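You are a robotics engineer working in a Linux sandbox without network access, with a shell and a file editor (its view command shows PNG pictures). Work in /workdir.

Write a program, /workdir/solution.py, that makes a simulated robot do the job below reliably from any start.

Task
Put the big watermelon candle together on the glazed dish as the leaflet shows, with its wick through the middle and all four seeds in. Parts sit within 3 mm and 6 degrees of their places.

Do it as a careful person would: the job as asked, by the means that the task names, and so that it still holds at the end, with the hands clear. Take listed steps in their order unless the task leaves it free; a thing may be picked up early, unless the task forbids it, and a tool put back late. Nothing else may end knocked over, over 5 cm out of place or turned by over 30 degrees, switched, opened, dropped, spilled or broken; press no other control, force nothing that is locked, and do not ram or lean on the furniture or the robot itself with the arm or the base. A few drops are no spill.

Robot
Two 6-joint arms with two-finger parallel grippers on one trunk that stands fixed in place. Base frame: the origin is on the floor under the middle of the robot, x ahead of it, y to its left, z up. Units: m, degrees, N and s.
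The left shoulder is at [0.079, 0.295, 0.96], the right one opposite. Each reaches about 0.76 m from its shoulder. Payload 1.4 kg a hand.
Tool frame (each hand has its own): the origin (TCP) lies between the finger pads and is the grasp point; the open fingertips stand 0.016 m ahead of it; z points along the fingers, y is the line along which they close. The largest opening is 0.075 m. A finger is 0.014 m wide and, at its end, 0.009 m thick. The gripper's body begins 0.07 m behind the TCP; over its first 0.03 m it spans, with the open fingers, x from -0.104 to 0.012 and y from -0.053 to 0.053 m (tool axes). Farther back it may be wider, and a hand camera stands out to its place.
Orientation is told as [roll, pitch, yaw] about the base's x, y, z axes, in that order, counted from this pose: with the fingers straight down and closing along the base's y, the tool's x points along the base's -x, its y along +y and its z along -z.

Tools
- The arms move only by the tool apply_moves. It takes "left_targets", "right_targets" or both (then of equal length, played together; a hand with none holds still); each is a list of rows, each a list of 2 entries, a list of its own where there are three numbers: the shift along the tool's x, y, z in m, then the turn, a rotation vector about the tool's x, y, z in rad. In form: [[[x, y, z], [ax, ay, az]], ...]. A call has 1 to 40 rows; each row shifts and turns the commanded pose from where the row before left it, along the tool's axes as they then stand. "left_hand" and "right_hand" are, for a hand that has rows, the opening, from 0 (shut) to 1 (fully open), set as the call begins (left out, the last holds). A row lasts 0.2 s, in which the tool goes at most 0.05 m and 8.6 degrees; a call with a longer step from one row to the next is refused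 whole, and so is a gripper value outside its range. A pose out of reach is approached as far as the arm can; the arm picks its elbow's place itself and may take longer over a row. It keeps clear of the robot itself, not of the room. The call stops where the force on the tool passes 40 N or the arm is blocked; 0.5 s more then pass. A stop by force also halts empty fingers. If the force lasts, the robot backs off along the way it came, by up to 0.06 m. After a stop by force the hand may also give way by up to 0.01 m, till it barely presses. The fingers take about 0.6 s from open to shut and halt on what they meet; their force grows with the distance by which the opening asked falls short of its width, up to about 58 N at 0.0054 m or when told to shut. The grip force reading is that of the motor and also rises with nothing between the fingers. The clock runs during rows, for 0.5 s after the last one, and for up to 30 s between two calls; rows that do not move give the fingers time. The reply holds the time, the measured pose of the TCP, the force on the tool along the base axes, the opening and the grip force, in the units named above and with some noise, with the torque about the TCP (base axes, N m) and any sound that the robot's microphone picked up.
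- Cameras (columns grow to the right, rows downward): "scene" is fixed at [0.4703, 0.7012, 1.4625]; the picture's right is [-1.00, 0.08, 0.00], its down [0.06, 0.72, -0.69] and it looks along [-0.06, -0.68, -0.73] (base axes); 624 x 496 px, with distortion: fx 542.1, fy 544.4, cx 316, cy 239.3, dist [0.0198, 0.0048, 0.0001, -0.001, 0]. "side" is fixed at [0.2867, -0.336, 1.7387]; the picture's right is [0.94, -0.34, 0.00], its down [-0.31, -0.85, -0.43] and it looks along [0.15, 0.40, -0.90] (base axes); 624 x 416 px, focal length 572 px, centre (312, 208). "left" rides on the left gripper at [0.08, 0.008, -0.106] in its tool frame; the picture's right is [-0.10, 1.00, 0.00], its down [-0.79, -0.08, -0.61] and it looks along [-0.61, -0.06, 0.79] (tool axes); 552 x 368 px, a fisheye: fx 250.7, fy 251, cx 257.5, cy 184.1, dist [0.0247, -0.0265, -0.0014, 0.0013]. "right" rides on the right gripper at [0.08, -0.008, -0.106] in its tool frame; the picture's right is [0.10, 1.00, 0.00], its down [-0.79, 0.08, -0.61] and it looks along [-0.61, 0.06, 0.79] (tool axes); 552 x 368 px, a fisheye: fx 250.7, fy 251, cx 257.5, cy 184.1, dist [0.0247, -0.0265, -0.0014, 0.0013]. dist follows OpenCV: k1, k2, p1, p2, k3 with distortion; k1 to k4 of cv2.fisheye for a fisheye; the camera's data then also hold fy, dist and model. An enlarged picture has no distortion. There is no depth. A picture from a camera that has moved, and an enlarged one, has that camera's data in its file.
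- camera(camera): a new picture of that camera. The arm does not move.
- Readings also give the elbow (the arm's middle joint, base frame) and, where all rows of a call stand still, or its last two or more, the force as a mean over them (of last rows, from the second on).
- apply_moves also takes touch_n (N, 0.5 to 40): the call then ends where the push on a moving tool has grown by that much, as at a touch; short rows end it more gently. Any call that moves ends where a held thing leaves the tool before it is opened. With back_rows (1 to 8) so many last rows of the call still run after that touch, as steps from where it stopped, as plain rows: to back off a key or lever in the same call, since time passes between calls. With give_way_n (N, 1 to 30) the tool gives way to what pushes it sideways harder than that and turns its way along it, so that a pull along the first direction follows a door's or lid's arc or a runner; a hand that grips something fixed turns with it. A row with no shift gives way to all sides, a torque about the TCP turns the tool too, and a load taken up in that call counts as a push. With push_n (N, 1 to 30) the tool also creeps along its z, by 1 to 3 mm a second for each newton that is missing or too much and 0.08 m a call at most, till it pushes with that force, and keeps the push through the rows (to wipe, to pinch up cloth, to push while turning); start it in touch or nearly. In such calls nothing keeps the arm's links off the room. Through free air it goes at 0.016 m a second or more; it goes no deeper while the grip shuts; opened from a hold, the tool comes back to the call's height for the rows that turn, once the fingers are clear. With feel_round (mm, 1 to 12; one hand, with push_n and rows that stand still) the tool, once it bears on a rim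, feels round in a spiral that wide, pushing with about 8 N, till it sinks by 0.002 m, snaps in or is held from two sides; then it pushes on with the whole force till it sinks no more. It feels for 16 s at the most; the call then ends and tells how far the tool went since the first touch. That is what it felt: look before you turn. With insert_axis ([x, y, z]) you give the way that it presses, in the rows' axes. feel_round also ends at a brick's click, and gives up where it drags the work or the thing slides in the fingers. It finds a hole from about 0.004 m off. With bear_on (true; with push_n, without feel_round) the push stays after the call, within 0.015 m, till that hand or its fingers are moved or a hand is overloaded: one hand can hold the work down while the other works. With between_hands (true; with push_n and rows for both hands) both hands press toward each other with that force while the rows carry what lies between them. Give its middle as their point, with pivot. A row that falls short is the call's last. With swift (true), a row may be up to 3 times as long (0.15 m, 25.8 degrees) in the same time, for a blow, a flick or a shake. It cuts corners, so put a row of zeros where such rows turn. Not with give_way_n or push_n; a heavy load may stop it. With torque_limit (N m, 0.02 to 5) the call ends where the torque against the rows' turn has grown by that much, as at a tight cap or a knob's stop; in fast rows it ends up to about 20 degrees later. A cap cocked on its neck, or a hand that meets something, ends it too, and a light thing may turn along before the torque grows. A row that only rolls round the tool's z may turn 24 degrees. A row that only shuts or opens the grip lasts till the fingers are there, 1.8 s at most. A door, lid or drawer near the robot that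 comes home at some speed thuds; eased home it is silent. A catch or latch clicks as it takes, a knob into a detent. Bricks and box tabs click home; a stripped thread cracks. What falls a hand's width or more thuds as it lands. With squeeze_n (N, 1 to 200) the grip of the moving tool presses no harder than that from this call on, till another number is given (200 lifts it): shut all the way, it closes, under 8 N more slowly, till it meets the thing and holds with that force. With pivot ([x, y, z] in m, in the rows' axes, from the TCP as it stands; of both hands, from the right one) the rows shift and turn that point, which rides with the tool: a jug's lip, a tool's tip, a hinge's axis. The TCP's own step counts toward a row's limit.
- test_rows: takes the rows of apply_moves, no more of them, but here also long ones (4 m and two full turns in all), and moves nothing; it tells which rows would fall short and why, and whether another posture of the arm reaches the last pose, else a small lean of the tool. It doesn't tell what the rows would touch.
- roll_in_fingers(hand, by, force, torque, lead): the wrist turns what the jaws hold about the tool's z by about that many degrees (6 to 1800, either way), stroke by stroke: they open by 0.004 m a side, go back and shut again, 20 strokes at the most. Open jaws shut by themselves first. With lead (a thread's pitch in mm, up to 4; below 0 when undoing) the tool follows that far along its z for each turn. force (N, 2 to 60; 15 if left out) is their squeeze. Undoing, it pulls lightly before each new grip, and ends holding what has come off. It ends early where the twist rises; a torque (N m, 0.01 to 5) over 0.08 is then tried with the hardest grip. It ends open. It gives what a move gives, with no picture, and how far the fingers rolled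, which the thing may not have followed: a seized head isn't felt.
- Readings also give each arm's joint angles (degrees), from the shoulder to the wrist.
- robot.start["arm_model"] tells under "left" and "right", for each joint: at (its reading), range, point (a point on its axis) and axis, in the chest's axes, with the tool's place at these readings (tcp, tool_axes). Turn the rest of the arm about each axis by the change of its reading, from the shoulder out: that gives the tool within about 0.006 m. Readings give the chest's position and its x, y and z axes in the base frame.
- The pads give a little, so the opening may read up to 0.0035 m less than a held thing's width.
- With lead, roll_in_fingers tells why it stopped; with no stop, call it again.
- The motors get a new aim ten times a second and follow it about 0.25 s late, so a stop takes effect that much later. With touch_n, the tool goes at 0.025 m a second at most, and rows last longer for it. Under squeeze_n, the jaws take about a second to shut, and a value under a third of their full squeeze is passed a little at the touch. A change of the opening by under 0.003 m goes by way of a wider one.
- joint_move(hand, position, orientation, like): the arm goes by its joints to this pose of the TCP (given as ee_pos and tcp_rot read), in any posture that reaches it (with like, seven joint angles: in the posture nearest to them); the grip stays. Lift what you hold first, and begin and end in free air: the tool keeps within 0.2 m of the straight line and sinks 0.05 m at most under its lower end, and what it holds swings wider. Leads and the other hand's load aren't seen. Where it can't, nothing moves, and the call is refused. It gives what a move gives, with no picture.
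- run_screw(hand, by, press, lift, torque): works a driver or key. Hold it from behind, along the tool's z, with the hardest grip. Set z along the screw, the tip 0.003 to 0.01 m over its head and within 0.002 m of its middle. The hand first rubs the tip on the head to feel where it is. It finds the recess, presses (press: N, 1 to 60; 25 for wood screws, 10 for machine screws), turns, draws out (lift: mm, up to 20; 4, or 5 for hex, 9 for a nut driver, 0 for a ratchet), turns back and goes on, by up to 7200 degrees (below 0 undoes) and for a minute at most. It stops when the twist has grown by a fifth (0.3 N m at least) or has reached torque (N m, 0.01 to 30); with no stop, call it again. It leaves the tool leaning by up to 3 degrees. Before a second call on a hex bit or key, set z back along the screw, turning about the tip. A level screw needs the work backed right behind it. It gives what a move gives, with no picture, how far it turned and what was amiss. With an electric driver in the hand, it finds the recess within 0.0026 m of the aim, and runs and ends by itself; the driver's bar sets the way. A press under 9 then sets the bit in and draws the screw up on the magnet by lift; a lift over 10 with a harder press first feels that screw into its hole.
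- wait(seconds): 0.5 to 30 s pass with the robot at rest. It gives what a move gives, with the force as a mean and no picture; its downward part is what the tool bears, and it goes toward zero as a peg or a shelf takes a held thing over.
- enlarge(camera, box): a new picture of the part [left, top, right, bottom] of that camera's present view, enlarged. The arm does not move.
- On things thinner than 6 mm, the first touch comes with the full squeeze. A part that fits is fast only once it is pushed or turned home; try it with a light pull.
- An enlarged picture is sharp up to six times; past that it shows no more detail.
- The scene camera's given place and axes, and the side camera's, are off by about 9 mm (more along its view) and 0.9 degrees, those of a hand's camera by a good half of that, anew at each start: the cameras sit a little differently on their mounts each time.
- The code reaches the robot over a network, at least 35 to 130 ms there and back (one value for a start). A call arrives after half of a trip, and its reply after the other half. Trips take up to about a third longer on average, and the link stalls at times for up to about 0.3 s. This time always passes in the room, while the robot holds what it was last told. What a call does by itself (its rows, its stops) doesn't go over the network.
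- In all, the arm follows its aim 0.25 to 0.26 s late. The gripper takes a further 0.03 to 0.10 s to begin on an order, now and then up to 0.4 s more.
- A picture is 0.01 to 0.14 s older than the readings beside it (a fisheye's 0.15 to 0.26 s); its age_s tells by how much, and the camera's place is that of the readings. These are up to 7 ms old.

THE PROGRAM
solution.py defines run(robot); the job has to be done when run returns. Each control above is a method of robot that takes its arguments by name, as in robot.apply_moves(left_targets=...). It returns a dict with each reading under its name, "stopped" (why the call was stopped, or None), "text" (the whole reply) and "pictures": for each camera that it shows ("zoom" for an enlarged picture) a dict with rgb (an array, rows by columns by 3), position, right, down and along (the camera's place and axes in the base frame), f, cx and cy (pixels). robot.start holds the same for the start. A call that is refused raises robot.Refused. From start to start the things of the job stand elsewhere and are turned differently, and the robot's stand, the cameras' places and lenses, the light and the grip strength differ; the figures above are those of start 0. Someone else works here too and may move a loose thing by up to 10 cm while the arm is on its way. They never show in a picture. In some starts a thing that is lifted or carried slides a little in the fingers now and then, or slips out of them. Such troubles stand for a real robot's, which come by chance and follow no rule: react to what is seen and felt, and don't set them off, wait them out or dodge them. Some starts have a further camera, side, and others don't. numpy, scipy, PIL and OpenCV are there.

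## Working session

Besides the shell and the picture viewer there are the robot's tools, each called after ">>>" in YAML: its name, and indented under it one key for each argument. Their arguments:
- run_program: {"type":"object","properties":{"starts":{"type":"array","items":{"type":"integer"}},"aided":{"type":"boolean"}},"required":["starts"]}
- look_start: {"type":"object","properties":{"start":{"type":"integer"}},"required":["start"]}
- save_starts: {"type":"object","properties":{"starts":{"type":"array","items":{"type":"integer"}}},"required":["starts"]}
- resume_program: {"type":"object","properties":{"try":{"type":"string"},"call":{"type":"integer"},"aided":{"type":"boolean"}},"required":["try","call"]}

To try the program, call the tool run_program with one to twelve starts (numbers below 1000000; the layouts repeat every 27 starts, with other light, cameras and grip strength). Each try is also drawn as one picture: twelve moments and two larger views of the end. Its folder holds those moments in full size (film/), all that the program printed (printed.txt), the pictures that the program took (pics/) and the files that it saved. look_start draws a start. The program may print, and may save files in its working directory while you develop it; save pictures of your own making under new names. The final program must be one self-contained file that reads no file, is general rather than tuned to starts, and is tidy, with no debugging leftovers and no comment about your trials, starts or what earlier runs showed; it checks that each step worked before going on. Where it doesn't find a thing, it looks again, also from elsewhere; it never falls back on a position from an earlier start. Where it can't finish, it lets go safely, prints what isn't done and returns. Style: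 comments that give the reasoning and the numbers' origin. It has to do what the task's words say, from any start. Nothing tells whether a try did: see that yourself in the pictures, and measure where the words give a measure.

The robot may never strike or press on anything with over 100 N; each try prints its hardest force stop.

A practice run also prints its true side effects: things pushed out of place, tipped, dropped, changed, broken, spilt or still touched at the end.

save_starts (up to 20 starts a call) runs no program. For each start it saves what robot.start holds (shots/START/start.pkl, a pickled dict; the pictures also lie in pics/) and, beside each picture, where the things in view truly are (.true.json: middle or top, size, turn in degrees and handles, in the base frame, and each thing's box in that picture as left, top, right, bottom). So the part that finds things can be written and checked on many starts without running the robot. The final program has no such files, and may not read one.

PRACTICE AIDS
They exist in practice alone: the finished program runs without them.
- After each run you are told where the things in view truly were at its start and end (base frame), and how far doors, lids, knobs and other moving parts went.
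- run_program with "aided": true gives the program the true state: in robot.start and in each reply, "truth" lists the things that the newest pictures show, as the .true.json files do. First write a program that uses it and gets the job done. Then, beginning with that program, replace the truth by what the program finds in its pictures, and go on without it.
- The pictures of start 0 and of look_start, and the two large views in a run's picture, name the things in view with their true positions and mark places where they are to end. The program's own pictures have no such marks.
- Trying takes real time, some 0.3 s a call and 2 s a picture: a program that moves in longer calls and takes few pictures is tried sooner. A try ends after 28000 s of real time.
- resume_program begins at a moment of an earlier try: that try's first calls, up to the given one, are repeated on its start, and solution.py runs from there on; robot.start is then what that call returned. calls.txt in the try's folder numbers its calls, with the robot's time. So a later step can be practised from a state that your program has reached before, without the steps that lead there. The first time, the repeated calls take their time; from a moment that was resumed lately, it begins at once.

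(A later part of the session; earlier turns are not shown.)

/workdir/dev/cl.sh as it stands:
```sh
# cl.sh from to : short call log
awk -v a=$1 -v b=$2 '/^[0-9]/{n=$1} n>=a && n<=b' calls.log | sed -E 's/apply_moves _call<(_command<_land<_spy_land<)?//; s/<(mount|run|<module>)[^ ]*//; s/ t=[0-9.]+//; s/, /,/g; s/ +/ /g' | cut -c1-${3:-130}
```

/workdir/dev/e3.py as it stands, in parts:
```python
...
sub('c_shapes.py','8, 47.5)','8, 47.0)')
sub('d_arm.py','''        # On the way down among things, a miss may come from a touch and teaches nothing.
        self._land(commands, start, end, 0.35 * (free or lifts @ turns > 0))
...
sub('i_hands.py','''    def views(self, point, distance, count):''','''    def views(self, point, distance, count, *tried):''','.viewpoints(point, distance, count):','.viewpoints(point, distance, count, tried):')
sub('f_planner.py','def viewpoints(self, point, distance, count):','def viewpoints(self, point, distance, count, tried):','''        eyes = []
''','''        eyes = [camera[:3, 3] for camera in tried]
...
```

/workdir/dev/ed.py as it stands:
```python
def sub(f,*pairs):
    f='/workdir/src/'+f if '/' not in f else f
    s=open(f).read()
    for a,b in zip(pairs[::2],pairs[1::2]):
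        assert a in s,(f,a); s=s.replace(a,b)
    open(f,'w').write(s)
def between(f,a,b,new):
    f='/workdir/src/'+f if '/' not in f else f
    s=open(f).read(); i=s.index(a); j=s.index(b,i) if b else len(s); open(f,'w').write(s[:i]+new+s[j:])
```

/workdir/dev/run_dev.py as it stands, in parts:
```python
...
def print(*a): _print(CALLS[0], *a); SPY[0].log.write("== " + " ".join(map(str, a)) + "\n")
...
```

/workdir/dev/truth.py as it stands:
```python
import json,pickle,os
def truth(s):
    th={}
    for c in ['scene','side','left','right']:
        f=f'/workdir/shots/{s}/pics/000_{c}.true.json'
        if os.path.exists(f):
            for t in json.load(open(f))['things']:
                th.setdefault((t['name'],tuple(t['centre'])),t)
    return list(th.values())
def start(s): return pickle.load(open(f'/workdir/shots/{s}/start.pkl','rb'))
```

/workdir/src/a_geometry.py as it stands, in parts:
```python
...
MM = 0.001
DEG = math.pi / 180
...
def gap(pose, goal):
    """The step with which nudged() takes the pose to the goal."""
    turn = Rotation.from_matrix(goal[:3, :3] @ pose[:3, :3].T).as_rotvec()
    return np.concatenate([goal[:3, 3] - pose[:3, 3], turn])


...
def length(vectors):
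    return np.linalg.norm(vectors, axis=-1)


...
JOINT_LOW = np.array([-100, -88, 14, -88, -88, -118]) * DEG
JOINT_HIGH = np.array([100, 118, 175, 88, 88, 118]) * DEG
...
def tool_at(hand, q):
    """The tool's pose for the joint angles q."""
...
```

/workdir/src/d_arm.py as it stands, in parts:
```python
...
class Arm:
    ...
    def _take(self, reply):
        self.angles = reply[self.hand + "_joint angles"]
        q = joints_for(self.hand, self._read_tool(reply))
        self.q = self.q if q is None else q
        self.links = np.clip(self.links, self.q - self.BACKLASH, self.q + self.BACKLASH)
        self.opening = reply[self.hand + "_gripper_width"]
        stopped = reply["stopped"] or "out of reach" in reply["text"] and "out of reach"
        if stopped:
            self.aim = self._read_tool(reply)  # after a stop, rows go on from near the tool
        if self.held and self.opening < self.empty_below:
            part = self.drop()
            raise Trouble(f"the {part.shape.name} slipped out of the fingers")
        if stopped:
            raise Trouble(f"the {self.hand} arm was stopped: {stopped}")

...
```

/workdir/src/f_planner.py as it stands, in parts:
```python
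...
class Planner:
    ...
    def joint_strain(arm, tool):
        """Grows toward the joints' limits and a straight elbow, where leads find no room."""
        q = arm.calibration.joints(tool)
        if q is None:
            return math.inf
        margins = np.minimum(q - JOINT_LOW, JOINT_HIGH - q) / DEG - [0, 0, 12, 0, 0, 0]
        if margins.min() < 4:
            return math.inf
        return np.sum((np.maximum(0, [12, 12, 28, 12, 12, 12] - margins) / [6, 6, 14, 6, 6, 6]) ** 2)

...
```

>>> run_program:
  starts: [1,3,5,6,24]
  aided: true

```text
start 1: the program ran to its end; ended at 652 s after 280 calls; force stops 0; side effects: none; picture: runs/023_start1/film.png
truly, at the start (base frame, m): wax rind shell middle [0.512, 0.333, 0.761], turned 52.0 degrees; wax pith shell middle [0.389, 0.228, 0.763], turned 1.0 degrees; short wick middle [0.447, -0.022, 0.773], turned 68.0 degrees; wax melon heart middle [0.533, 0.001, 0.766], turned 59.0 degrees; wax seed middle [0.47, -0.087, 0.747], turned -99.0 degrees; wax seed middle [0.512, -0.116, 0.747], turned 144.0 degrees; wax seed middle [0.346, -0.166, 0.747], turned 10.0 degrees; wax seed middle [0.307, -0.213, 0.747], turned -77.0 degrees; glazed candle dish middle [0.385, 0.08, 0.749], turned -90.0 degrees; melon board middle [0.435, 0.08, 0.737], turned -90.0 degrees
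truly, at the end (base frame, m): wax rind shell middle [0.386, 0.08, 0.771], turned 53.0 degrees; wax pith shell middle [0.386, 0.081, 0.78], turned 2.0 degrees; short wick middle [0.385, 0.081, 0.796], turned 79.0 degrees; wax melon heart middle [0.385, 0.081, 0.789], turned 104.0 degrees; wax seed middle [0.401, 0.071, 0.817], turned -33.0 degrees; wax seed middle [0.376, 0.065, 0.817], turned -122.0 degrees; wax seed middle [0.37, 0.09, 0.817], turned 149.0 degrees; wax seed middle [0.395, 0.096, 0.817], turned 59.0 degrees; glazed candle dish middle [0.385, 0.08, 0.749], turned -90.0 degrees; melon board middle [0.435, 0.08, 0.737], turned -90.0 degrees
73   short -1.4 [-0.2 -0.8 -1.4  0.7  1.2  0.4]
76   rind 1.00 [ 1.3 -0.5  0.   0.   0.   0. ] [ 1.3 -0.5]
100   short 1.1 [ 0.2  0.5  1.1  0.5  2.  -0.4]
103   pith 0.95 [ 0.6 -0.3 -0.  -0.1 -0.2 -0. ] [ 1.3 -0.6]
131   short -1.0 [ 0.4 -1.  -1.   0.8  0.  -0.1]
134   wick 0.92 [ 1.   0.5  0.  -0.1  0.2 -0. ] [1.3 0.2]
161   short 0.5 [ 0.4  0.2  0.5 -1.5  0.6 -0.5]
164   heart 0.88 [ 0.3  0.8 -0.  -0.1 -0.  -0.2] [0.7 0.7]
204   short 2.7 [ 0.3  0.5  2.7 -0.9 -0.   0.2]
207   seed 0.87 [ 0.4 -0.2 -0.  -0.  -0.  -1.5] [-13.8   9.9]
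229   short 0.9 [-1.4 -0.5  0.9 -0.8  1.   0.2]
232   seed 0.90 [ 0.2  0.6  0.  -0.   0.  -1.2] [ -8.  -12.9]
252   short 0.7 [-0.4 -1.3  0.7 -2.   0.2  0.8]
255   seed 0.89 [-0.3 -0.3  0.  -0.  -0.   1.3] [ 16.1 -10.2]
275   short 1.5 [-0.4 -0.4  1.5 -0.5  1.1 -1.5]
278   seed 0.77 [-0.1  0.1  0.  -0.1 -0.1 -0.8] [ 9.2 15.5]

start 3: the program ran to its end; ended at 763 s after 320 calls; force stops 0; side effects: none; picture: runs/023_start3/film.png
truly, at the start (base frame, m): wax rind shell middle [0.537, 0.178, 0.761], turned -68.0 degrees; wax pith shell middle [0.325, 0.366, 0.763], turned 58.0 degrees; short wick middle [0.538, 0.264, 0.773], turned 89.0 degrees; wax melon heart middle [0.526, -0.097, 0.766], turned 51.0 degrees; wax seed middle [0.551, 0.019, 0.747], turned -163.0 degrees; wax seed middle [0.285, -0.022, 0.747], turned 118.0 degrees; wax seed middle [0.359, -0.202, 0.747], turned 20.0 degrees; wax seed middle [0.376, -0.262, 0.747], turned 167.0 degrees; glazed candle dish middle [0.385, 0.08, 0.749], turned -90.0 degrees; melon board middle [0.435, 0.08, 0.737], turned -90.0 degrees; melon leaflet middle [0.72, 0.08, 0.863], turned -90.0 degrees
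truly, at the end (base frame, m): wax rind shell middle [0.386, 0.079, 0.771], turned -70.0 degrees; wax pith shell middle [0.386, 0.08, 0.78], turned 56.0 degrees; short wick middle [0.386, 0.08, 0.796], turned -138.0 degrees; wax melon heart middle [0.386, 0.08, 0.789], turned 83.0 degrees; wax seed middle [0.372, 0.069, 0.817], turned -140.0 degrees; wax seed middle [0.4, 0.091, 0.817], turned 36.0 degrees; wax seed middle [0.397, 0.065, 0.817], turned -50.0 degrees; wax seed middle [0.374, 0.094, 0.817], turned 129.0 degrees; glazed candle dish middle [0.385, 0.08, 0.749], turned -90.0 degrees; melon board middle [0.435, 0.08, 0.737], turned -90.0 degrees
84   short -1.5 [ 0.4 -0.1 -1.5  1.1  1.1 -0.4]
87   rind 0.98 [ 1.  -0.9 -0.  -0.  -0.  -0. ] [ 1.  -0.9]
107   short 0.1 [ 0.3 -0.2  0.1  1.4  2.  -0.4]
110   pith 0.92 [ 0.7 -0.5 -0.  -0.  -0.2 -0. ] [ 1.  -0.8]
139   short -0.6 [ 0.5  0.4 -0.6  1.   0.3  0. ]
142   wick 0.82 [ 1.1  0.9  0.  -0.   0.1 -0. ] [1.4 0.6]
172   short 0.5 [ 0.1 -0.2  0.5 -1.2  0.2  0.2]
175   heart 0.57 [ 0.9 -0.7  0.   0.   0.  -0. ] [ 1.4 -0.1]
179   heart 0.73 [ 0.6 -1.1 -0.  -0.   0.  -0.2] [ 1.3 -0.5]
209   short 2.6 [-1.  -0.9  2.6 -1.1  0.6  2.1]
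212   seed 0.89 [ 0.2 -0.7  0.   0.  -0.   0.9] [ 12.1 -15.7]
234   short 0.9 [-1.6  0.9  0.9  0.5  1.9 -1.5]
237   seed 0.89 [-1.  -0.4  0.   0.1  0.  -1.3] [15.1 10.1]
259   short 1.5 [-1.  -1.2  1.5 -1.   0.8 -1.2]
262   seed 0.87 [ 0.1 -0.7  0.   0.   0.   0.7] [-11.   14.1]
284 the right arm does not come to its aim
315   short 3.1 [-0.4  0.6  3.1  0.1  1.6  1.6]
318   seed 0.96 [ 0.9  1.1  0.  -0.1  0.   2.4] [-14.4 -11.9]

start 5: the program ran to its end; ended at 887 s after 380 calls; force stops 0; side effects: none; picture: runs/023_start5/film.png
truly, at the start (base frame, m): wax rind shell middle [0.51, 0.216, 0.761], turned 3.0 degrees; wax pith shell middle [0.387, 0.236, 0.763], turned 0.0 degrees; short wick middle [0.582, 0.214, 0.773], turned -8.0 degrees; wax melon heart middle [0.566, 0.111, 0.766], turned -135.0 degrees; wax seed middle [0.571, 0.023, 0.747], turned -77.0 degrees; wax seed middle [0.361, -0.15, 0.747], turned -23.0 degrees; wax seed middle [0.455, -0.281, 0.747], turned -70.0 degrees; wax seed middle [0.426, -0.348, 0.747], turned 97.0 degrees; glazed candle dish middle [0.435, -0.02, 0.749], turned -90.0 degrees; melon board middle [0.485, -0.02, 0.737], turned -90.0 degrees
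truly, at the end (base frame, m): wax rind shell middle [0.435, -0.02, 0.771], turned -101.0 degrees; wax pith shell middle [0.435, -0.021, 0.78], turned 62.0 degrees; short wick middle [0.435, -0.021, 0.796], turned -6.0 degrees; wax melon heart middle [0.435, -0.021, 0.789], turned 75.0 degrees; wax seed middle [0.45, -0.012, 0.817], turned 30.0 degrees; wax seed middle [0.426, -0.005, 0.817], turned 119.0 degrees; wax seed middle [0.444, -0.036, 0.817], turned -62.0 degrees; wax seed middle [0.419, -0.029, 0.817], turned -150.0 degrees
81   short -1.1 [-1.1  0.7 -1.1  1.   1.   0.2]
84   rind 1.00 [-0.5  0.3 -0.   0.1  0.   0. ] [-0.5  0.3]
110   short 0.6 [-0.4  0.3  0.6  1.8  2.1  0.5]
113   pith 0.95 [-0.9  0.1 -0.   0.1 -0.1 -0. ] [-0.   0.1]
139   short -0.1 [ 0.8 -1.1 -0.1  0.3  0.  -0.9]
142   wick 0.62 [ 1.  -0.8 -0.  -0.  -0.  -0. ] [ 1.1 -0.8]
145   wick 0.74 [ 1.3 -0.5 -0.   0.1  0.  -0. ] [ 1.4 -0.6]
159 the left arm was stopped: stopped in row 7 (left hand): the held thing left the tool; the commanded pose is now the measured one
160 the heart slipped out of the fingers
197   short 48.3 [ 1.9 -1.1 48.3 -0.3 -0.9  0.1]
209   short -0.5 [ 0.7 -0.2 -0.5  0.6  0.5 -0.3]
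212   heart 0.83 [-1.  -0.6 -0.  -0.1 -0.1 -0.3] [-0.7 -1.2]
238 the seed is no longer where it was
278   short 2.5 [-0.7 -0.1  2.5 -0.7  1.3  0.4]
281   seed 0.90 [-0.2  0.6 -0.  -0.   0.   0.7] [-17.5  -9.6]
300   short 2.8 [-0.3 -0.6  2.8 -1.1  0.3  1.3]
303   seed 0.85 [ 0.3  0.4 -0.  -0.  -0.  -1. ] [-8.6 14.9]
322   short 2.8 [-0.   0.4  2.8 -0.6  0.9 -1.1]
325   seed 0.88 [-0.1  0.  -0.   0.  -0.  -2.5] [  8.6 -15.9]
374   short 3.0 [-1.  -0.9  3.  -1.1  0.6 -0.1]
377   seed 0.76 [-0.2  0.1 -0.  -0.1  0.   0.1] [14.7  7.9]

start 6: the program ran to its end; ended at 714 s after 319 calls; force stops 0; side effects: none; picture: runs/023_start6/film.png
truly, at the start (base frame, m): wax rind shell middle [0.546, 0.11, 0.761], turned 94.0 degrees; wax pith shell middle [0.321, 0.257, 0.763], turned -14.0 degrees; short wick middle [0.498, 0.256, 0.773], turned -112.0 degrees; wax melon heart middle [0.286, -0.227, 0.766], turned -70.0 degrees; wax seed middle [0.44, -0.182, 0.747], turned 172.0 degrees; wax seed middle [0.551, -0.216, 0.747], turned -92.0 degrees; wax seed middle [0.484, -0.313, 0.747], turned 172.0 degrees; wax seed middle [0.48, -0.427, 0.738], turned 7.0 degrees; glazed candle dish middle [0.385, -0.02, 0.749], turned -90.0 degrees; melon board middle [0.435, -0.02, 0.737], turned -90.0 degrees
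truly, at the end (base frame, m): wax rind shell middle [0.385, -0.021, 0.771], turned 96.0 degrees; wax pith shell middle [0.385, -0.02, 0.78], turned -16.0 degrees; short wick middle [0.386, -0.021, 0.796], turned -87.0 degrees; wax melon heart middle [0.386, -0.021, 0.789], turned 5.0 degrees; wax seed middle [0.4, -0.033, 0.817], turned -39.0 degrees; wax seed middle [0.372, -0.009, 0.817], turned 143.0 degrees; wax seed middle [0.374, -0.035, 0.817], turned -130.0 degrees; wax seed middle [0.397, -0.007, 0.817], turned 49.0 degrees; glazed candle dish middle [0.385, -0.02, 0.749], turned -90.0 degrees
82   short -0.7 [ 0.8 -0.6 -0.7  0.2 -0.2  1. ]
85   rind 0.98 [ 1.  -1.1 -0.   0.  -0.  -0. ] [ 1.  -1.1]
110   short -0.7 [ 0.   1.3 -0.7  1.7  1.5  1.3]
113   pith 0.94 [ 1.  -1.9 -0.  -0.  -0.1  0. ] [ 0.2 -1.9]
140   short -0.6 [-0.9  0.5 -0.6 -0.2  0.2  0.3]
143   wick 0.91 [-0.1  1.1 -0.1 -0.   0.  -0. ] [0.  0.2]
156 the right arm was stopped: stopped in row 10 (right hand): the held thing left the tool; the commanded pose is now the measured one
158 the heart slipped out of the fingers
202   short 0.6 [ 0.1  0.2  0.6 -0.6  1.2 -0.1]
205   heart 0.75 [-0.3 -1.4 -0.  -0.   0.   0.3] [0.2 0.1]
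239   short 2.7 [ 0.2 -1.2  2.7 -0.2  1.8  1. ]
242   seed 0.85 [-0.5 -0.  -0.  -0.   0.  -0. ] [10.9 14.2]
262   short 1.4 [-1.  -1.1  1.4 -1.   0.7  1.1]
265   seed 0.94 [-0.8  0.4  0.  -0.1  0.   1.5] [ 12.5 -11.6]
287   short 1.1 [-0.8 -1.1  1.1 -0.7  0.7  0.7]
290   seed 0.49 [ 0.2 -0.5  0.  -0.1  0.  -5.7] [-13.5  11.5]
294   seed 0.90 [ 0.6 -0.1 -0.  -0.  -0.1  2. ] [-13.8  12. ]
314   short 1.7 [-0.7 -0.8  1.7 -0.4  1.3 -1.1]
317   seed 0.85 [ 0.5  0.4  0.  -0.1 -0.  -0.1] [-11.1 -15.2]

start 24: the program ran to its end; ended at 739 s after 308 calls; force stops 0; side effects: none; picture: runs/023_start24/film.png
truly, at the start (base frame, m): wax rind shell middle [0.491, 0.224, 0.761], turned 28.0 degrees; wax pith shell middle [0.313, 0.291, 0.763], turned 169.0 degrees; short wick middle [0.452, 0.129, 0.773], turned -53.0 degrees; wax melon heart middle [0.487, -0.081, 0.766], turned -24.0 degrees; wax seed middle [0.442, 0.025, 0.747], turned -28.0 degrees; wax seed middle [0.285, -0.022, 0.747], turned -130.0 degrees; wax seed middle [0.403, -0.186, 0.747], turned -60.0 degrees; wax seed middle [0.346, -0.206, 0.747], turned -34.0 degrees; glazed candle dish middle [0.335, 0.13, 0.749], turned -90.0 degrees; melon board middle [0.385, 0.13, 0.737], turned -90.0 degrees; melon leaflet middle [0.666, 0.144, 0.863], turned -91.0 degrees
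truly, at the end (base frame, m): wax rind shell middle [0.336, 0.131, 0.771], turned -151.0 degrees; wax pith shell middle [0.336, 0.13, 0.78], turned 166.0 degrees; short wick middle [0.335, 0.129, 0.796], turned -61.0 degrees; wax melon heart middle [0.335, 0.13, 0.789], turned 7.0 degrees; wax seed middle [0.346, 0.145, 0.817], turned 52.0 degrees; wax seed middle [0.321, 0.141, 0.817], turned 143.0 degrees; wax seed middle [0.324, 0.116, 0.817], turned -126.0 degrees; wax seed middle [0.35, 0.118, 0.817], turned -36.0 degrees; glazed candle dish middle [0.335, 0.13, 0.749], turned -90.0 degrees; melon board middle [0.385, 0.13, 0.737], turned -90.0 degrees
71   short 0.3 [ 0.5 -0.6  0.3  0.   0.6  0.5]
74   rind 0.91 [ 0.6  0.1  0.   0.   0.2 -0. ] [0.6 0.1]
101   short -0.6 [-0.1  1.  -0.6  0.5  1.1 -0.1]
104   pith 0.92 [ 0.9 -1.1 -0.   0.   0.2  0. ] [ 1.4 -0.8]
133   short -0.8 [ 0.5 -0.3 -0.8  0.1  0.7  0. ]
136   wick 0.90 [ 0.7 -0.3 -0.1  0.1  0.  -0. ] [ 1.2 -0.5]
169   short 0.5 [-0.6 -1.5  0.5 -2.   1.4 -0. ]
172   heart 0.84 [ 0.1 -1.2 -0.  -0.   0.1 -0.1] [ 0.7 -1.3]
213   short 5.5 [ 0.5  1.6  5.5 -0.   1.5 -0.8]
222   short 2.1 [-0.8 -1.2  2.1 -1.1  1.9 -1.4]
225   seed 0.96 [ 0.3  0.9  0.  -0.   0.   1.3] [ -9.3 -14.5]
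250   short 2.0 [-1.3  1.   2.   0.4  1.3  0.4]
253   seed 0.93 [ 0.  -0.2 -0.  -0.1  0.1  0.4] [-13.6   9.3]
274   short 2.6 [-0.6  0.9  2.6  1.4  2.  -0.8]
277   seed 0.77 [-0.7 -0.1  0.  -0.  -0.1 -0.6] [ 9.8 13.7]
303   short 0.6 [-1.1 -0.7  0.6 -0.4  0.8 -1.1]
306   seed 0.86 [ 0.3 -0.1  0.   0.   0.   0.5] [ 14.5 -11.1]
```

View /workdir/runs/023_start5/film.png

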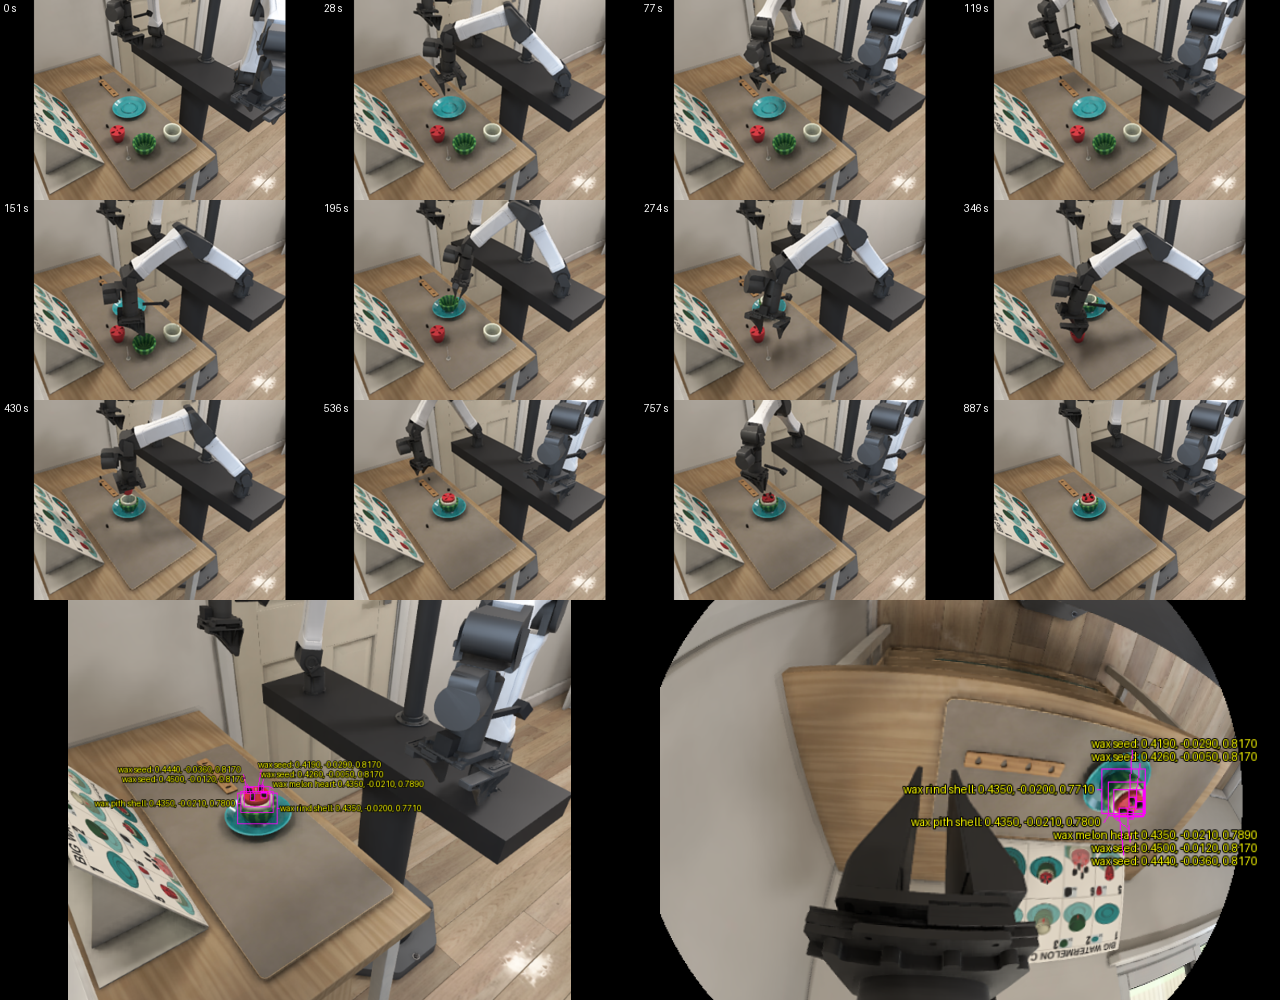

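```bash
cd /workdir/runs/023_start5; sh ../../dev/cl.sh 154 200 170 | grep -v turn; cd ../023_start6; sh ../../dev/cl.sh 152 180 170 | grep -v turn; cd ../023_start3; sh ../../dev/cl.sh 280 286 170; grep -h seed_shift ../023_*/fits.log | awk '{printf "%s ",$2}'
```

```text
154 step<settle left n=12 p=[0.5654,0.1187,0.7936] F=[1.2,-0.5,-0.2] w=0.075 g=0.0 
155 enlarge zoom<take<move_one<_spy_move<build 
156 open_to<take<move_one<_spy_move<build left n=3 p=[0.5654,0.1184,0.7936] F=[0.5,0.3,-0.2] w=0.0567 g=25.6 
157 step<rise left n=13 p=[0.5614,0.1193,0.807] F=[1.0,-1.2,-1.7] w=0.0567 g=26.2 
158 enlarge zoom<take<move_one<_spy_move<build 
159 glide<_travel left n=7 p=[0.5643,0.1185,0.8278] F=[0.3,0.8,-0.2] w=0.0252 g=0.1 stopped in row 7 (left hand): the held thing left the tool; the commanded pose is now 
== the left arm was stopped: stopped in row 7 (left hand): the held thing left the tool; the commanded pose is now the measured one
160 joint_move take_aim<recover<_spy_recover<build 
== the heart slipped out of the fingers
161 joint_move take_aim<recover<_spy_recover<build 
162 open_to<withdraw<recover<_spy_recover<build left n=3 p=[0.5641,0.118,0.8278] F=[-0.4,-0.8,-0.2] w=0.0099 g=0.1 
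163 joint_move take_aim<recover<_spy_recover<build 
164 open_to<views<_leads<search<bring_map_up_to_date left n=3 p=[0.5641,0.118,0.8278] F=[-0.1,0.0,-0.1] w=0.0749 g=0.1 
165 glide<_travel left n=7 p=[0.5662,0.1171,0.8473] F=[-1.8,0.5,-0.6] w=0.0749 g=0.0 
166 glide<_travel left n=16 p=[0.5296,0.1786,0.8642] F=[1.3,-0.1,0.3] w=0.0749 g=0.0 
167 camera look<look<_leads<search<bring_map_up_to_date<_spy_update 
168 glide<_travel left n=25 p=[0.5065,0.0834,0.8618] F=[-0.5,0.7,-1.3] w=0.0749 g=0.1 
169 camera look<look<_leads<search<bring_map_up_to_date<_spy_update 
170 glide<_travel left n=13 p=[0.4939,0.1178,0.8606] F=[0.9,0.1,-0.7] w=0.0749 g=0.1 
171 camera look<look<_leads<search<bring_map_up_to_date<_spy_update 
172 glide<_travel left n=13 p=[0.5028,0.1527,0.8601] F=[0.3,-0.6,-0.1] w=0.0749 g=0.2 
173 camera look<look<_leads<search<bring_map_up_to_date<_spy_update 
174 glide<_travel left n=12 p=[0.5331,0.1595,0.8426] F=[-1.3,-0.4,-0.3] w=0.0749 g=0.1 
175 camera look<look<examine<search<bring_map_up_to_date<_spy_update 
176 enlarge zoom<examine<search<bring_map_up_to_date<_spy_update<build 
== move heart
177 joint_move take_aim<take<move_one<_spy_move<build 
178 open_to<take<move_one<_spy_move<build left n=3 p=[0.5329,0.1592,0.8426] F=[0.5,-1.0,0.3] w=0.0749 g=0.0 
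179 glide<_travel left n=22 p=[0.5617,0.1252,0.8295] F=[-3.8,1.6,-0.8] w=0.0749 g=0.0 
180 glide<_travel left n=7 p=[0.5658,0.1237,0.8141] F=[-6.1,2.9,-0.6] w=0.0749 g=0.1 
181 camera look<look<take<move_one<_spy_move<build 
182 enlarge zoom<take<move_one<_spy_move<build 
183 step<settle left n=19 p=[0.5672,0.1202,0.8039] F=[2.4,-1.5,0.6] w=0.0749 g=0.0 
184 step<settle left n=16 p=[0.5639,0.1225,0.7925] F=[-0.2,0.4,-0.8] w=0.0749 g=0.1 
185 enlarge zoom<take<move_one<_spy_move<build 
186 step<settle left n=12 p=[0.5606,0.1248,0.7924] F=[-0.8,0.1,-0.8] w=0.0749 g=0.0 
187 open_to<take<move_one<_spy_move<build left n=3 p=[0.5616,0.1236,0.7927] F=[-3.2,1.6,-0.2] w=0.0565 g=26.0 
188 step<rise left n=13 p=[0.5563,0.1266,0.8038] F=[0.4,-0.7,-1.2] w=0.0565 g=26.4 
189 enlarge zoom<take<move_one<_spy_move<build 
190 glide<_travel left n=7 p=[0.5562,0.1248,0.8188] F=[5.2,-3.3,-0.3] w=0.0565 g=25.8 
191 glide<_travel left n=40 p=[0.3708,0.0467,0.8994] F=[5.3,-2.6,-0.9] w=0.0565 g=26.5 
192 glide<_travel left n=5 p=[0.3705,0.0463,0.8992] F=[0.3,0.0,-1.7] w=0.0565 g=26.5 
193 glide<_travel left n=14 p=[0.4422,-0.01,0.8989] F=[-2.2,2.1,-1.6] w=0.0565 g=25.6 
194 enlarge zoom<_line_up<put<move_one<_spy_move<build 
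195 step<settle left n=16 p=[0.4425,-0.0088,0.8999] F=[3.5,-1.6,0.5] w=0.0565 g=26.1 
196 step<settle left n=12 p=[0.4432,-0.0098,0.9013] F=[-1.9,0.8,-1.7] w=0.0565 g=26.0 
197 step<reaches left n=18 p=[0.4433,-0.0105,0.8712] F=[2.3,-1.3,0.1] w=0.0565 g=26.2 
== short 48.3 [ 1.9 -1.1 48.3 -0.3 -0.9 0.1]
198 step<rise left n=17 p=[0.4429,-0.0097,0.8939] F=[-3.4,1.5,-3.6] w=0.0565 g=25.6 
199 step<settle left n=12 p=[0.4431,-0.0097,0.8986] F=[-3.0,2.2,-2.7] w=0.0565 g=26.5 
200 enlarge zoom<_line_up<put<move_one<_spy_move<build 
152 step<settle right n=18 p=[0.288,-0.2271,0.8003] F=[1.1,-0.4,-0.7] w=0.0749 g=0.1 
153 step<settle right n=12 p=[0.2859,-0.2276,0.7998] F=[-0.5,-0.4,-0.4] w=0.0749 g=0.1 
154 enlarge zoom<take<move_one<_spy_move<build 
155 open_to<take<move_one<_spy_move<build right n=3 p=[0.2861,-0.2276,0.7998] F=[-0.1,-0.4,-0.6] w=0.0568 g=20.7 
156 step<rise right n=15 p=[0.2844,-0.2283,0.8171] F=[0.2,-0.1,0.6] w=0.0332 g=0.0 stopped in row 10 (right hand): the held thing left the tool; the commanded pose is now
== the right arm was stopped: stopped in row 10 (right hand): the held thing left the tool; the commanded pose is now the measured one
157 joint_move take_aim<recover<_spy_recover<build 
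158 joint_move take_aim<recover<_spy_recover<build 
== the heart slipped out of the fingers
159 joint_move take_aim<recover<_spy_recover<build 
160 joint_move take_aim<recover<_spy_recover<build 
161 open_to<withdraw<recover<_spy_recover<build right n=3 p=[0.2844,-0.2283,0.8171] F=[0.8,-0.7,-0.8] w=0.0102 g=0.0 
162 step<rise right n=11 p=[0.2836,-0.2291,0.8236] F=[0.6,-0.3,-0.8] w=0.0102 g=0.0 
163 open_to<views<_leads<search<bring_map_up_to_date right n=3 p=[0.2837,-0.2292,0.8236] F=[-0.8,0.1,0.1] w=0.0749 g=0.1 
164 glide<_travel right n=7 p=[0.2844,-0.2281,0.8395] F=[-0.8,-0.9,-0.5] w=0.0749 g=0.0 
165 glide<_travel right n=12 p=[0.2858,-0.2286,0.8902] F=[0.4,0.9,-1.0] w=0.0749 g=0.0 
166 camera look<look<_leads<search<bring_map_up_to_date<_spy_update 
167 glide<_travel right n=23 p=[0.2853,-0.2314,0.8886] F=[-1.1,-0.2,-0.4] w=0.0749 g=0.0 
168 camera look<look<_leads<search<bring_map_up_to_date<_spy_update 
169 glide<_travel right n=10 p=[0.2861,-0.2328,0.9751] F=[-0.2,-0.5,-0.4] w=0.0749 g=0.0 
170 glide<_travel right n=32 p=[0.2848,-0.1457,0.9735] F=[1.4,-0.3,-0.2] w=0.0749 g=0.0 
171 glide<_travel right n=11 p=[0.2529,-0.1707,0.8681] F=[-1.1,0.5,0.3] w=0.0749 g=0.0 
172 camera look<look<_leads<search<bring_map_up_to_date<_spy_update 
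173 glide<_travel right n=9 p=[0.285,-0.148,0.8819] F=[-0.3,-0.3,0.1] w=0.0749 g=0.0 
174 glide<_travel right n=40 p=[0.2869,-0.2977,0.8837] F=[3.6,0.9,-0.3] w=0.0749 g=0.1 
175 glide<_travel right n=4 p=[0.287,-0.2977,0.884] F=[-0.5,-0.5,0.4] w=0.0749 g=0.1 
176 glide<_travel right n=7 p=[0.2838,-0.2972,0.8675] F=[-0.9,-0.3,-1.6] w=0.0749 g=0.1 
177 camera look<look<_leads<search<bring_map_up_to_date<_spy_update 
178 glide<_travel right n=13 p=[0.2917,-0.2297,0.8603] F=[0.5,0.0,0.3] w=0.0749 g=0.0 
179 camera look<look<examine<search<bring_map_up_to_date<_spy_update 
180 enlarge zoom<examine<search<bring_map_up_to_date<_spy_update<build 
== move heart
280 step<settle right n=12 p=[0.5516,0.027,0.7743] F=[-4.1,-2.5,0.4] w=0.0242 g=0.0 
 turn 0.0 0.0 0.7 0.0 0.0 0.0 miss 0.01 -0.87 0.49 -0.58 -0.08 -0.04 mm [2.6 1.6 6.5]
281 step<settle right n=11 p=[0.5479,0.0243,0.7644] F=[6.0,4.3,-1.1] w=0.0242 g=0.1 
 turn 0.0 0.0 1.4 -0.7 0.0 0.0 miss -0.02 -0.01 0.70 -0.39 -0.01 -0.00 mm [-1.1 -1. -3.3]
282 step<settle right n=12 p=[0.5527,0.0275,0.7795] F=[-5.2,-3.4,0.0] w=0.0242 g=0.1 
 turn 0.0 0.0 0.7 0.7 0.0 0.0 miss 0.02 -0.80 -0.81 0.32 -0.07 -0.02 mm [ 4. 2.7 12. ]
283 step<settle right n=13 p=[0.5469,0.0243,0.764] F=[-3.7,-1.3,-1.5] w=0.0242 g=0.0 
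 turn 0.0 0.0 2.5 -1.6 0.0 0.0 miss 0.03 -0.22 1.20 -0.65 0.09 0.01 mm [-2. -0.7 -3.6]
284 step<settle right n=12 p=[0.5536,0.0282,0.7772] F=[5.0,2.6,-0.1] w=0.0242 g=0.1 
 turn 0.0 0.0 -0.7 0.7 0.0 0.0 miss -0.04 0.16 -2.20 0.73 -0.02 -0.04 mm [5.5 3.1 9.7]
== the right arm does not come to its aim
285 joint_move take_aim<recover<_spy_recover<build 
286 joint_move take_aim<recover<_spy_recover<build 
-0.6 1.2 -0.2 0.0 -0.2 -0.8 -0.6 0.0 0.1 0.0 -0.2 -0.7 0.1 -0.2 -0.1 -0.3 -0.0 -0.5 0.0 -0.7 0.1 -0.2 0.5 -0.1 -0.5 -0.6 -0.7 -0.7 -0.0 -1.0 -0.0 -0.7 -0.0 -0.9 -0.2 -0.5 -0.5 -0.0 4.7 -0.1 0.1 
```

```bash
cd /workdir/runs/023_start3; sh ../../dev/cl.sh 263 281 170; cd ../../dev; cat > l3.py <<'E'
from lib import *
L=pickle.load(open(f'../runs/{sys.argv[1]}/lands.pkl','rb'))
for l in L:
    if int(sys.argv[2])<=l['call']<=int(sys.argv[3]): print(l['call'],(l['q']/DEG).round(0),((l['leads']-Arm.LEADS)/DEG).round(1).tolist())
E
python3 l3.py 023_start3 263 284
```

```text
263 joint_move take_aim<take<move_one<_spy_move<build 
264 open_to<take<move_one<_spy_move<build right n=3 p=[0.3676,0.1043,0.8615] F=[-3.2,-2.8,-2.0] w=0.0242 g=0.1 
265 glide<_travel right n=14 p=[0.3101,0.0341,0.866] F=[-0.5,-1.7,-0.5] w=0.0242 g=0.1 
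 turn -0.4 -23.9 40.7 -16.7 0.0 0.4 miss 0.01 -0.23 0.14 0.03 0.04 0.31 mm [-0.6 -0.4 1. ]
266 glide<_travel right n=22 p=[0.5288,0.0114,0.8562] F=[5.0,4.5,0.8] w=0.0242 g=0.0 
 turn -14.9 28.5 -48.7 -2.5 -0.1 87.2 miss -0.00 0.84 0.23 -0.90 -0.36 -0.13 mm [ 1.7 -0. -8.3]
267 glide<_travel right n=9 p=[0.5443,0.0235,0.7916] F=[6.5,4.9,-0.9] w=0.0242 g=0.0 
 turn 0.1 9.9 -4.2 -5.9 0.3 0.1 miss 0.04 0.25 -0.93 0.58 -0.22 -0.05 mm [0.9 0.4 2. ]
268 camera look<look<take<move_one<_spy_move<build 
269 enlarge zoom<take<move_one<_spy_move<build 
270 step<settle right n=22 p=[0.5528,0.0276,0.7997] F=[-6.7,-5.7,0.2] w=0.0242 g=0.1 
 turn 0.0 5.6 -11.0 5.7 -0.7 -1.4 miss -0.04 -1.72 1.60 -1.07 0.03 -0.12 mm [2.7 1.6 9.5]
271 step<settle right n=13 p=[0.5434,0.0212,0.7716] F=[6.3,4.0,-2.4] w=0.0242 g=0.1 
 turn 0.0 1.0 0.0 0.0 0.0 0.7 miss 0.00 0.85 1.89 -0.51 -0.00 -0.12 mm [ -7. -4.6 -18. ]
272 step<settle right n=11 p=[0.5536,0.0274,0.8036] F=[-2.3,-1.4,0.0] w=0.0242 g=0.0 
 turn 0.0 -1.3 -1.1 0.0 0.0 0.0 miss -0.06 -1.60 0.49 -0.16 0.06 0.03 mm [ 3. 1.4 13.4]
273 step<settle right n=14 p=[0.5469,0.0231,0.7804] F=[-1.3,-1.0,-1.6] w=0.0242 g=0.0 
 turn 0.0 1.3 0.0 0.0 0.0 -0.7 miss 0.01 1.48 -0.93 0.89 -0.05 -0.02 mm [ -3.6 -2.5 -10.5]
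274 step<settle right n=13 p=[0.5516,0.0257,0.7855] F=[-2.1,-2.2,-1.0] w=0.0242 g=0.0 
 turn 0.0 0.7 0.7 0.0 0.0 0.0 miss -0.05 0.91 -0.79 -0.17 0.05 0.10 mm [ 1.2 0.2 -4.6]
275 step<settle right n=17 p=[0.5475,0.0243,0.7641] F=[7.3,4.9,0.2] w=0.0242 g=0.0 
 turn 0.0 0.0 3.8 -3.8 0.7 0.7 miss 0.08 0.33 0.15 0.48 -0.15 0.20 mm [-3.3 -1.9 -4.6]
276 step<settle right n=12 p=[0.5512,0.0277,0.77] F=[1.5,1.3,-0.8] w=0.0242 g=0.1 
 turn 0.0 0.0 -0.9 0.0 0.0 -0.7 miss 0.04 -0.18 0.16 -0.29 -0.01 -0.09 mm [0.7 1. 1.3]
277 enlarge zoom<take<move_one<_spy_move<build 
278 step<settle right n=12 p=[0.5475,0.025,0.7709] F=[5.6,3.2,-0.3] w=0.0242 g=0.0 
 turn 0.0 0.0 0.7 0.7 0.0 0.7 miss 0.02 -0.82 0.89 -0.02 0.00 0.14 mm [-0.9 -0.5 3.4]
279 step<settle right n=11 p=[0.5506,0.0265,0.7702] F=[-4.8,-2.4,-1.0] w=0.0242 g=0.2 
 turn 0.0 0.0 0.8 -1.3 0.0 0.0 miss -0.08 -0.40 0.35 -0.48 0.10 -0.00 mm [1.7 0.6 2.5]
280 step<settle right n=12 p=[0.5516,0.027,0.7743] F=[-4.1,-2.5,0.4] w=0.0242 g=0.0 
 turn 0.0 0.0 0.7 0.0 0.0 0.0 miss 0.01 -0.87 0.49 -0.58 -0.08 -0.04 mm [2.6 1.6 6.5]
281 step<settle right n=11 p=[0.5479,0.0243,0.7644] F=[6.0,4.3,-1.1] w=0.0242 g=0.1 
 turn 0.0 0.0 1.4 -0.7 0.0 0.0 miss -0.02 -0.01 0.70 -0.39 -0.01 -0.00 mm [-1.1 -1. -3.3]
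265 [  49.   32.   89.   58.   -3. -101.] [[0.0, -0.1, 0.1, -0.2, 0.1, -0.1], [-0.1, -0.1, 0.1, 0.2, -0.1, -0.0]]
266 [ 34.  62.  40.  54.  -4. -14.] [[0.0, -0.1, 0.1, -0.2, 0.1, -0.1], [-0.1, -0.1, 0.1, 0.2, -0.1, -0.0]]
267 [ 34.  72.  35.  49.  -4. -14.] [[0.0, -0.2, 0.1, -0.2, 0.1, -0.0], [-0.1, -0.2, 0.0, 0.3, -0.1, 0.0]]
270 [ 34.  76.  26.  53.  -4. -15.] [[0.0, -0.2, 0.1, -0.2, 0.1, -0.0], [-0.1, -0.2, 0.1, 0.2, -0.1, 0.0]]
271 [ 34.  78.  28.  53.  -4. -15.] [[0.0, -0.0, 0.0, 0.0, 0.1, -0.0], [-0.1, -0.1, -0.1, 0.3, -0.1, 0.0]]
272 [ 34.  75.  27.  53.  -4. -15.] [[0.0, -0.2, 0.0, 0.0, 0.1, 0.0], [-0.1, -0.2, -0.1, 0.3, -0.1, 0.1]]
273 [ 34.  77.  26.  54.  -4. -15.] [[0.0, -0.1, -0.0, 0.0, 0.1, 0.0], [-0.1, 0.0, -0.3, 0.3, -0.1, 0.1]]
274 [ 34.  78.  25.  54.  -4. -15.] [[0.0, -0.4, -0.0, 0.0, 0.1, 0.0], [-0.1, -0.0, -0.3, 0.3, -0.1, 0.1]]
275 [ 34.  78.  29.  50.  -4. -15.] [[0.0, -0.6, 0.2, 0.0, 0.1, 0.0], [-0.1, -0.1, -0.2, 0.3, -0.1, 0.1]]
276 [ 34.  78.  28.  50.  -4. -16.] [[0.0, -0.6, 0.1, -0.1, 0.1, -0.0], [-0.1, -0.1, -0.2, 0.1, -0.1, 0.0]]
278 [ 34.  77.  29.  50.  -4. -15.] [[0.0, -0.6, 0.1, -0.1, 0.1, -0.0], [-0.1, -0.1, -0.2, 0.1, -0.1, 0.1]]
279 [ 34.  77.  30.  49.  -4. -15.] [[0.0, -0.6, -0.1, -0.0, 0.1, -0.1], [-0.1, -0.1, -0.3, 0.1, -0.1, 0.1]]
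280 [ 34.  76.  31.  48.  -4. -15.] [[0.0, -0.6, -0.2, 0.0, 0.1, -0.1], [-0.1, -0.1, -0.4, 0.3, -0.1, 0.1]]
281 [ 34.  76.  33.  47.  -4. -15.] [[0.0, -0.6, -0.4, 0.0, 0.1, -0.1], [-0.1, -0.1, -0.4, 0.3, -0.1, 0.1]]
282 [ 34.  75.  32.  48.  -4. -15.] [[0.0, -0.6, -0.6, 0.1, 0.1, -0.1], [-0.1, -0.1, -0.5, 0.4, -0.1, 0.1]]
283 [ 34.  75.  36.  46.  -4. -15.] [[0.0, -0.6, -0.4, -0.0, 0.1, -0.1], [-0.1, -0.1, -0.4, 0.4, -0.1, 0.1]]
284 [ 34.  75.  33.  47.  -4. -15.] [[0.0, -0.6, -0.6, 0.0, 0.1, -0.1], [-0.1, -0.1, -0.5, 0.6, -0.1, 0.1]]
```

```bash
cd /workdir/dev; cat > l4.py <<'E'
from lib import *
L=[l for f in glob.glob('../runs/02[2-9]*/lands.pkl') for l in pickle.load(open(f,'rb')) if l['learning']>.2]
e=np.array([l['end'][2] for l in L])/DEG; m=np.array([gap(tool_at(l['hand'],l['end']),tool_at(l['hand'],l['q']))[:3] for l in L])/MM; j=np.array([l['q']-l['end'] for l in L])/DEG
for a,b in zip([0,30,34,38,42,46,52,60,70,85,100,120],[30,34,38,42,46,52,60,70,85,100,120,180]):
    k=(e>a)&(e<=b)
    if k.any(): print(a,b,k.sum(),'h',np.percentile(length(m[k,:2]),[50,90]).round(1),'z',np.percentile(abs(m[k,2]),[50,90]).round(1),'j90',np.percentile(abs(j[k]),90,axis=0))
E
python3 l4.py
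```

```text
0 30 8 h [3.2 5.6] z [ 7.1 14.8] j90 [0.07 1.64 1.69 0.94 0.09 0.16]
30 34 4 h [2.5 4.3] z [ 4.9 10.4] j90 [0.06 0.85 0.77 0.55 0.09 0.03]
34 38 8 h [1.5 3.8] z [3.1 5.7] j90 [0.06 0.33 1.5  0.68 0.11 0.27]
38 42 9 h [1.6 2.3] z [1.3 4.3] j90 [0.06 0.53 0.68 0.54 0.09 0.1 ]
42 46 9 h [1.2 2.4] z [1.3 5.4] j90 [0.06 0.76 0.61 0.29 0.16 0.09]
46 52 45 h [1.  3.1] z [1.1 5.8] j90 [0.07 0.69 0.64 0.62 0.23 0.26]
52 60 81 h [1.  2.9] z [1.3 4.3] j90 [0.08 0.46 0.46 0.45 0.2  0.26]
60 70 178 h [1.  2.2] z [1.1 4. ] j90 [0.08 0.4  0.43 0.43 0.25 0.25]
70 85 156 h [1.2 2.9] z [1.4 5.2] j90 [0.11 0.59 0.29 0.55 0.5  0.24]
85 100 216 h [1.1 2.5] z [1.6 5.9] j90 [0.11 0.81 0.22 0.81 0.39 0.25]
100 120 127 h [1.1 2.4] z [0.7 2.3] j90 [0.12 0.36 0.16 0.36 0.25 0.24]
120 180 45 h [1.  2.1] z [0.6 1.7] j90 [0.14 0.32 0.17 0.44 0.25 0.19]
```

```bash
cd /workdir/dev; python3 - <<'E'
from ed import *
sub('f_planner.py','''        margins = np.minimum(q - JOINT_LOW, JOINT_HIGH - q) / DEG - [0, 0, 12, 0, 0, 0]
''','''        margins = np.minimum(q - JOINT_LOW, JOINT_HIGH - q) / DEG - [0, 0, 17, 0, 0, 0]
''','''        return np.sum((np.maximum(0, [12, 12, 28, 12, 12, 12] - margins) / [6, 6, 14, 6, 6, 6]) ** 2)''','''        return np.sum((np.maximum(0, [12, 12, 24, 12, 12, 12] - margins) / [6, 6, 9, 6, 6, 6]) ** 2)''')
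sub('d_arm.py','''        if self.held and self.opening < self.empty_below:''','''        if self.held and (self.opening < self.empty_below or "left the tool" in reply["text"]):''')
E
cat truth.py; sed -n 30,50p plan1.py; python3 - <<'E'
import sys; sys.path.insert(0,'/workdir/dev')
from truth import truth
for s in (9,14,22,26,15,23,25):
    print(s,[(t['name'][4:9],t['centre'],t['yaw'],t['tilt']) for t in truth(s)])
E
```

```text
import json,pickle,os
def truth(s):
    th={}
    for c in ['scene','side','left','right']:
        f=f'/workdir/shots/{s}/pics/000_{c}.true.json'
        if os.path.exists(f):
            for t in json.load(open(f))['things']:
                th.setdefault((t['name'],tuple(t['centre'])),t)
    return list(th.values())
def start(s): return pickle.load(open(f'/workdir/shots/{s}/start.pkl','rb'))
            if fin: break
        part.base=base; used.append(end[:3,3]); out.append(txt)
        if sh in(RIND,PITH,HEART): base=part
    print(s,f'{time.time()-t0:.0f}s',' | '.join(out))
9 [('rind ', [0.535, 0.238, 0.761], -179.0, 0), ('pith ', [0.396, 0.242, 0.763], 8.0, 0), ('t wic', [0.677, 0.081, 0.757], 174.0, 54), ('melon', [0.371, -0.153, 0.766], -64.0, 0), ('seed', [0.581, 0.066, 0.747], 89.0, 0), ('seed', [0.487, -0.175, 0.747], -153.0, 0), ('seed', [0.477, -0.241, 0.747], 71.0, 0), ('seed', [0.322, -0.327, 0.738], -108.0, 0), ('ed ca', [0.435, 0.03, 0.749], -90.0, 0), ('n boa', [0.485, 0.03, 0.737], -90.0, 0)]
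14 [('rind ', [0.434, 0.28, 0.761], -23.0, 0), ('pith ', [0.302, 0.221, 0.763], 1.0, 0), ('t wic', [0.53, 0.305, 0.773], -179.0, 0), ('melon', [0.374, -0.327, 0.755], -136.0, 75), ('seed', [0.382, 0.186, 0.747], 31.0, 0), ('seed', [0.429, -0.143, 0.747], 13.0, 0), ('seed', [0.523, -0.189, 0.747], 164.0, 0), ('seed', [0.494, -0.227, 0.747], -177.0, 0), ('ed ca', [0.385, 0.08, 0.749], -90.0, 0), ('n boa', [0.435, 0.08, 0.737], -90.0, 0), ('n lea', [0.71, 0.122, 0.863], -89.0, 0)]
22 [('rind ', [0.577, 0.239, 0.761], 126.0, 0), ('pith ', [0.39, 0.292, 0.763], 95.0, 0), ('t wic', [0.67, 0.081, 0.773], -11.0, 0), ('melon', [0.519, -0.397, 0.757], -137.0, 0), ('seed', [0.704, 0.147, 0.733], 91.0, 90), ('seed', [0.395, -0.088, 0.747], 117.0, 0), ('seed', [0.417, -0.148, 0.747], 145.0, 0), ('seed', [0.599, -0.282, 0.747], 71.0, 0), ('ed ca', [0.485, 0.03, 0.749], -90.0, 0), ('n boa', [0.535, 0.03, 0.737], -90.0, 0)]
26 [('rind ', [0.483, 0.289, 0.761], -74.0, 0), ('pith ', [0.373, 0.406, 0.763], -163.0, 0), ('t wic', [0.612, 0.096, 0.773], 124.0, 0), ('melon', [0.581, -0.069, 0.766], -114.0, 0), ('seed', [0.644, 0.09, 0.738], 86.0, 0), ('seed', [0.459, 0.007, 0.747], 94.0, 0), ('seed', [0.479, -0.126, 0.747], -84.0, 0), ('seed', [0.521, -0.196, 0.747], 102.0, 0), ('ed ca', [0.435, 0.13, 0.749], -90.0, 0), ('n boa', [0.485, 0.13, 0.737], -90.0, 0)]
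15 [('rind ', [0.563, 0.073, 0.761], 178.0, 0), ('pith ', [0.327, 0.265, 0.763], 81.0, 0), ('t wic', [0.438, 0.262, 0.773], -10.0, 0), ('melon', [0.529, -0.243, 0.766], 40.0, 0), ('seed', [0.339, 0.147, 0.747], 59.0, 0), ('seed', [0.385, -0.165, 0.747], 0.0, 0), ('seed', [0.385, -0.21, 0.747], 0.0, 0), ('seed', [0.449, -0.232, 0.747], -18.0, 0), ('ed ca', [0.385, 0.03, 0.749], -90.0, 0), ('n boa', [0.435, 0.03, 0.737], -90.0, 0), ('n lea', [0.72, 0.03, 0.863], -90.0, 0)]
23 [('rind ', [0.395, 0.227, 0.761], -17.0, 0), ('pith ', [0.337, 0.349, 0.763], -46.0, 0), ('t wic', [0.478, 0.262, 0.773], -109.0, 0), ('melon', [0.339, -0.25, 0.766], 64.0, 0), ('seed', [0.487, 0.034, 0.747], 63.0, 0), ('seed', [0.385, -0.115, 0.747], 0.0, 0), ('seed', [0.463, -0.16, 0.747], 14.0, 0), ('seed', [0.414, -0.317, 0.738], 41.0, 0), ('ed ca', [0.385, 0.08, 0.749], -90.0, 0), ('n boa', [0.435, 0.08, 0.737], -90.0, 0), ('n lea', [0.724, 0.063, 0.863], -88.0, 0)]
25 [('rind ', [0.623, 0.232, 0.761], -173.0, 0), ('pith ', [0.431, 0.315, 0.763], 14.0, 0), ('t wic', [0.43, -0.113, 0.773], 123.0, 0), ('melon', [0.677, -0.085, 0.766], -179.0, 0), ('seed', [0.382, -0.084, 0.747], -129.0, 0), ('seed', [0.485, -0.165, 0.747], 0.0, 0), ('seed', [0.462, -0.2, 0.747], 116.0, 0), ('seed', [0.564, -0.315, 0.747], -47.0, 0), ('ed ca', [0.485, 0.03, 0.749], -90.0, 0), ('n boa', [0.535, 0.03, 0.737], -90.0, 0)]
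```

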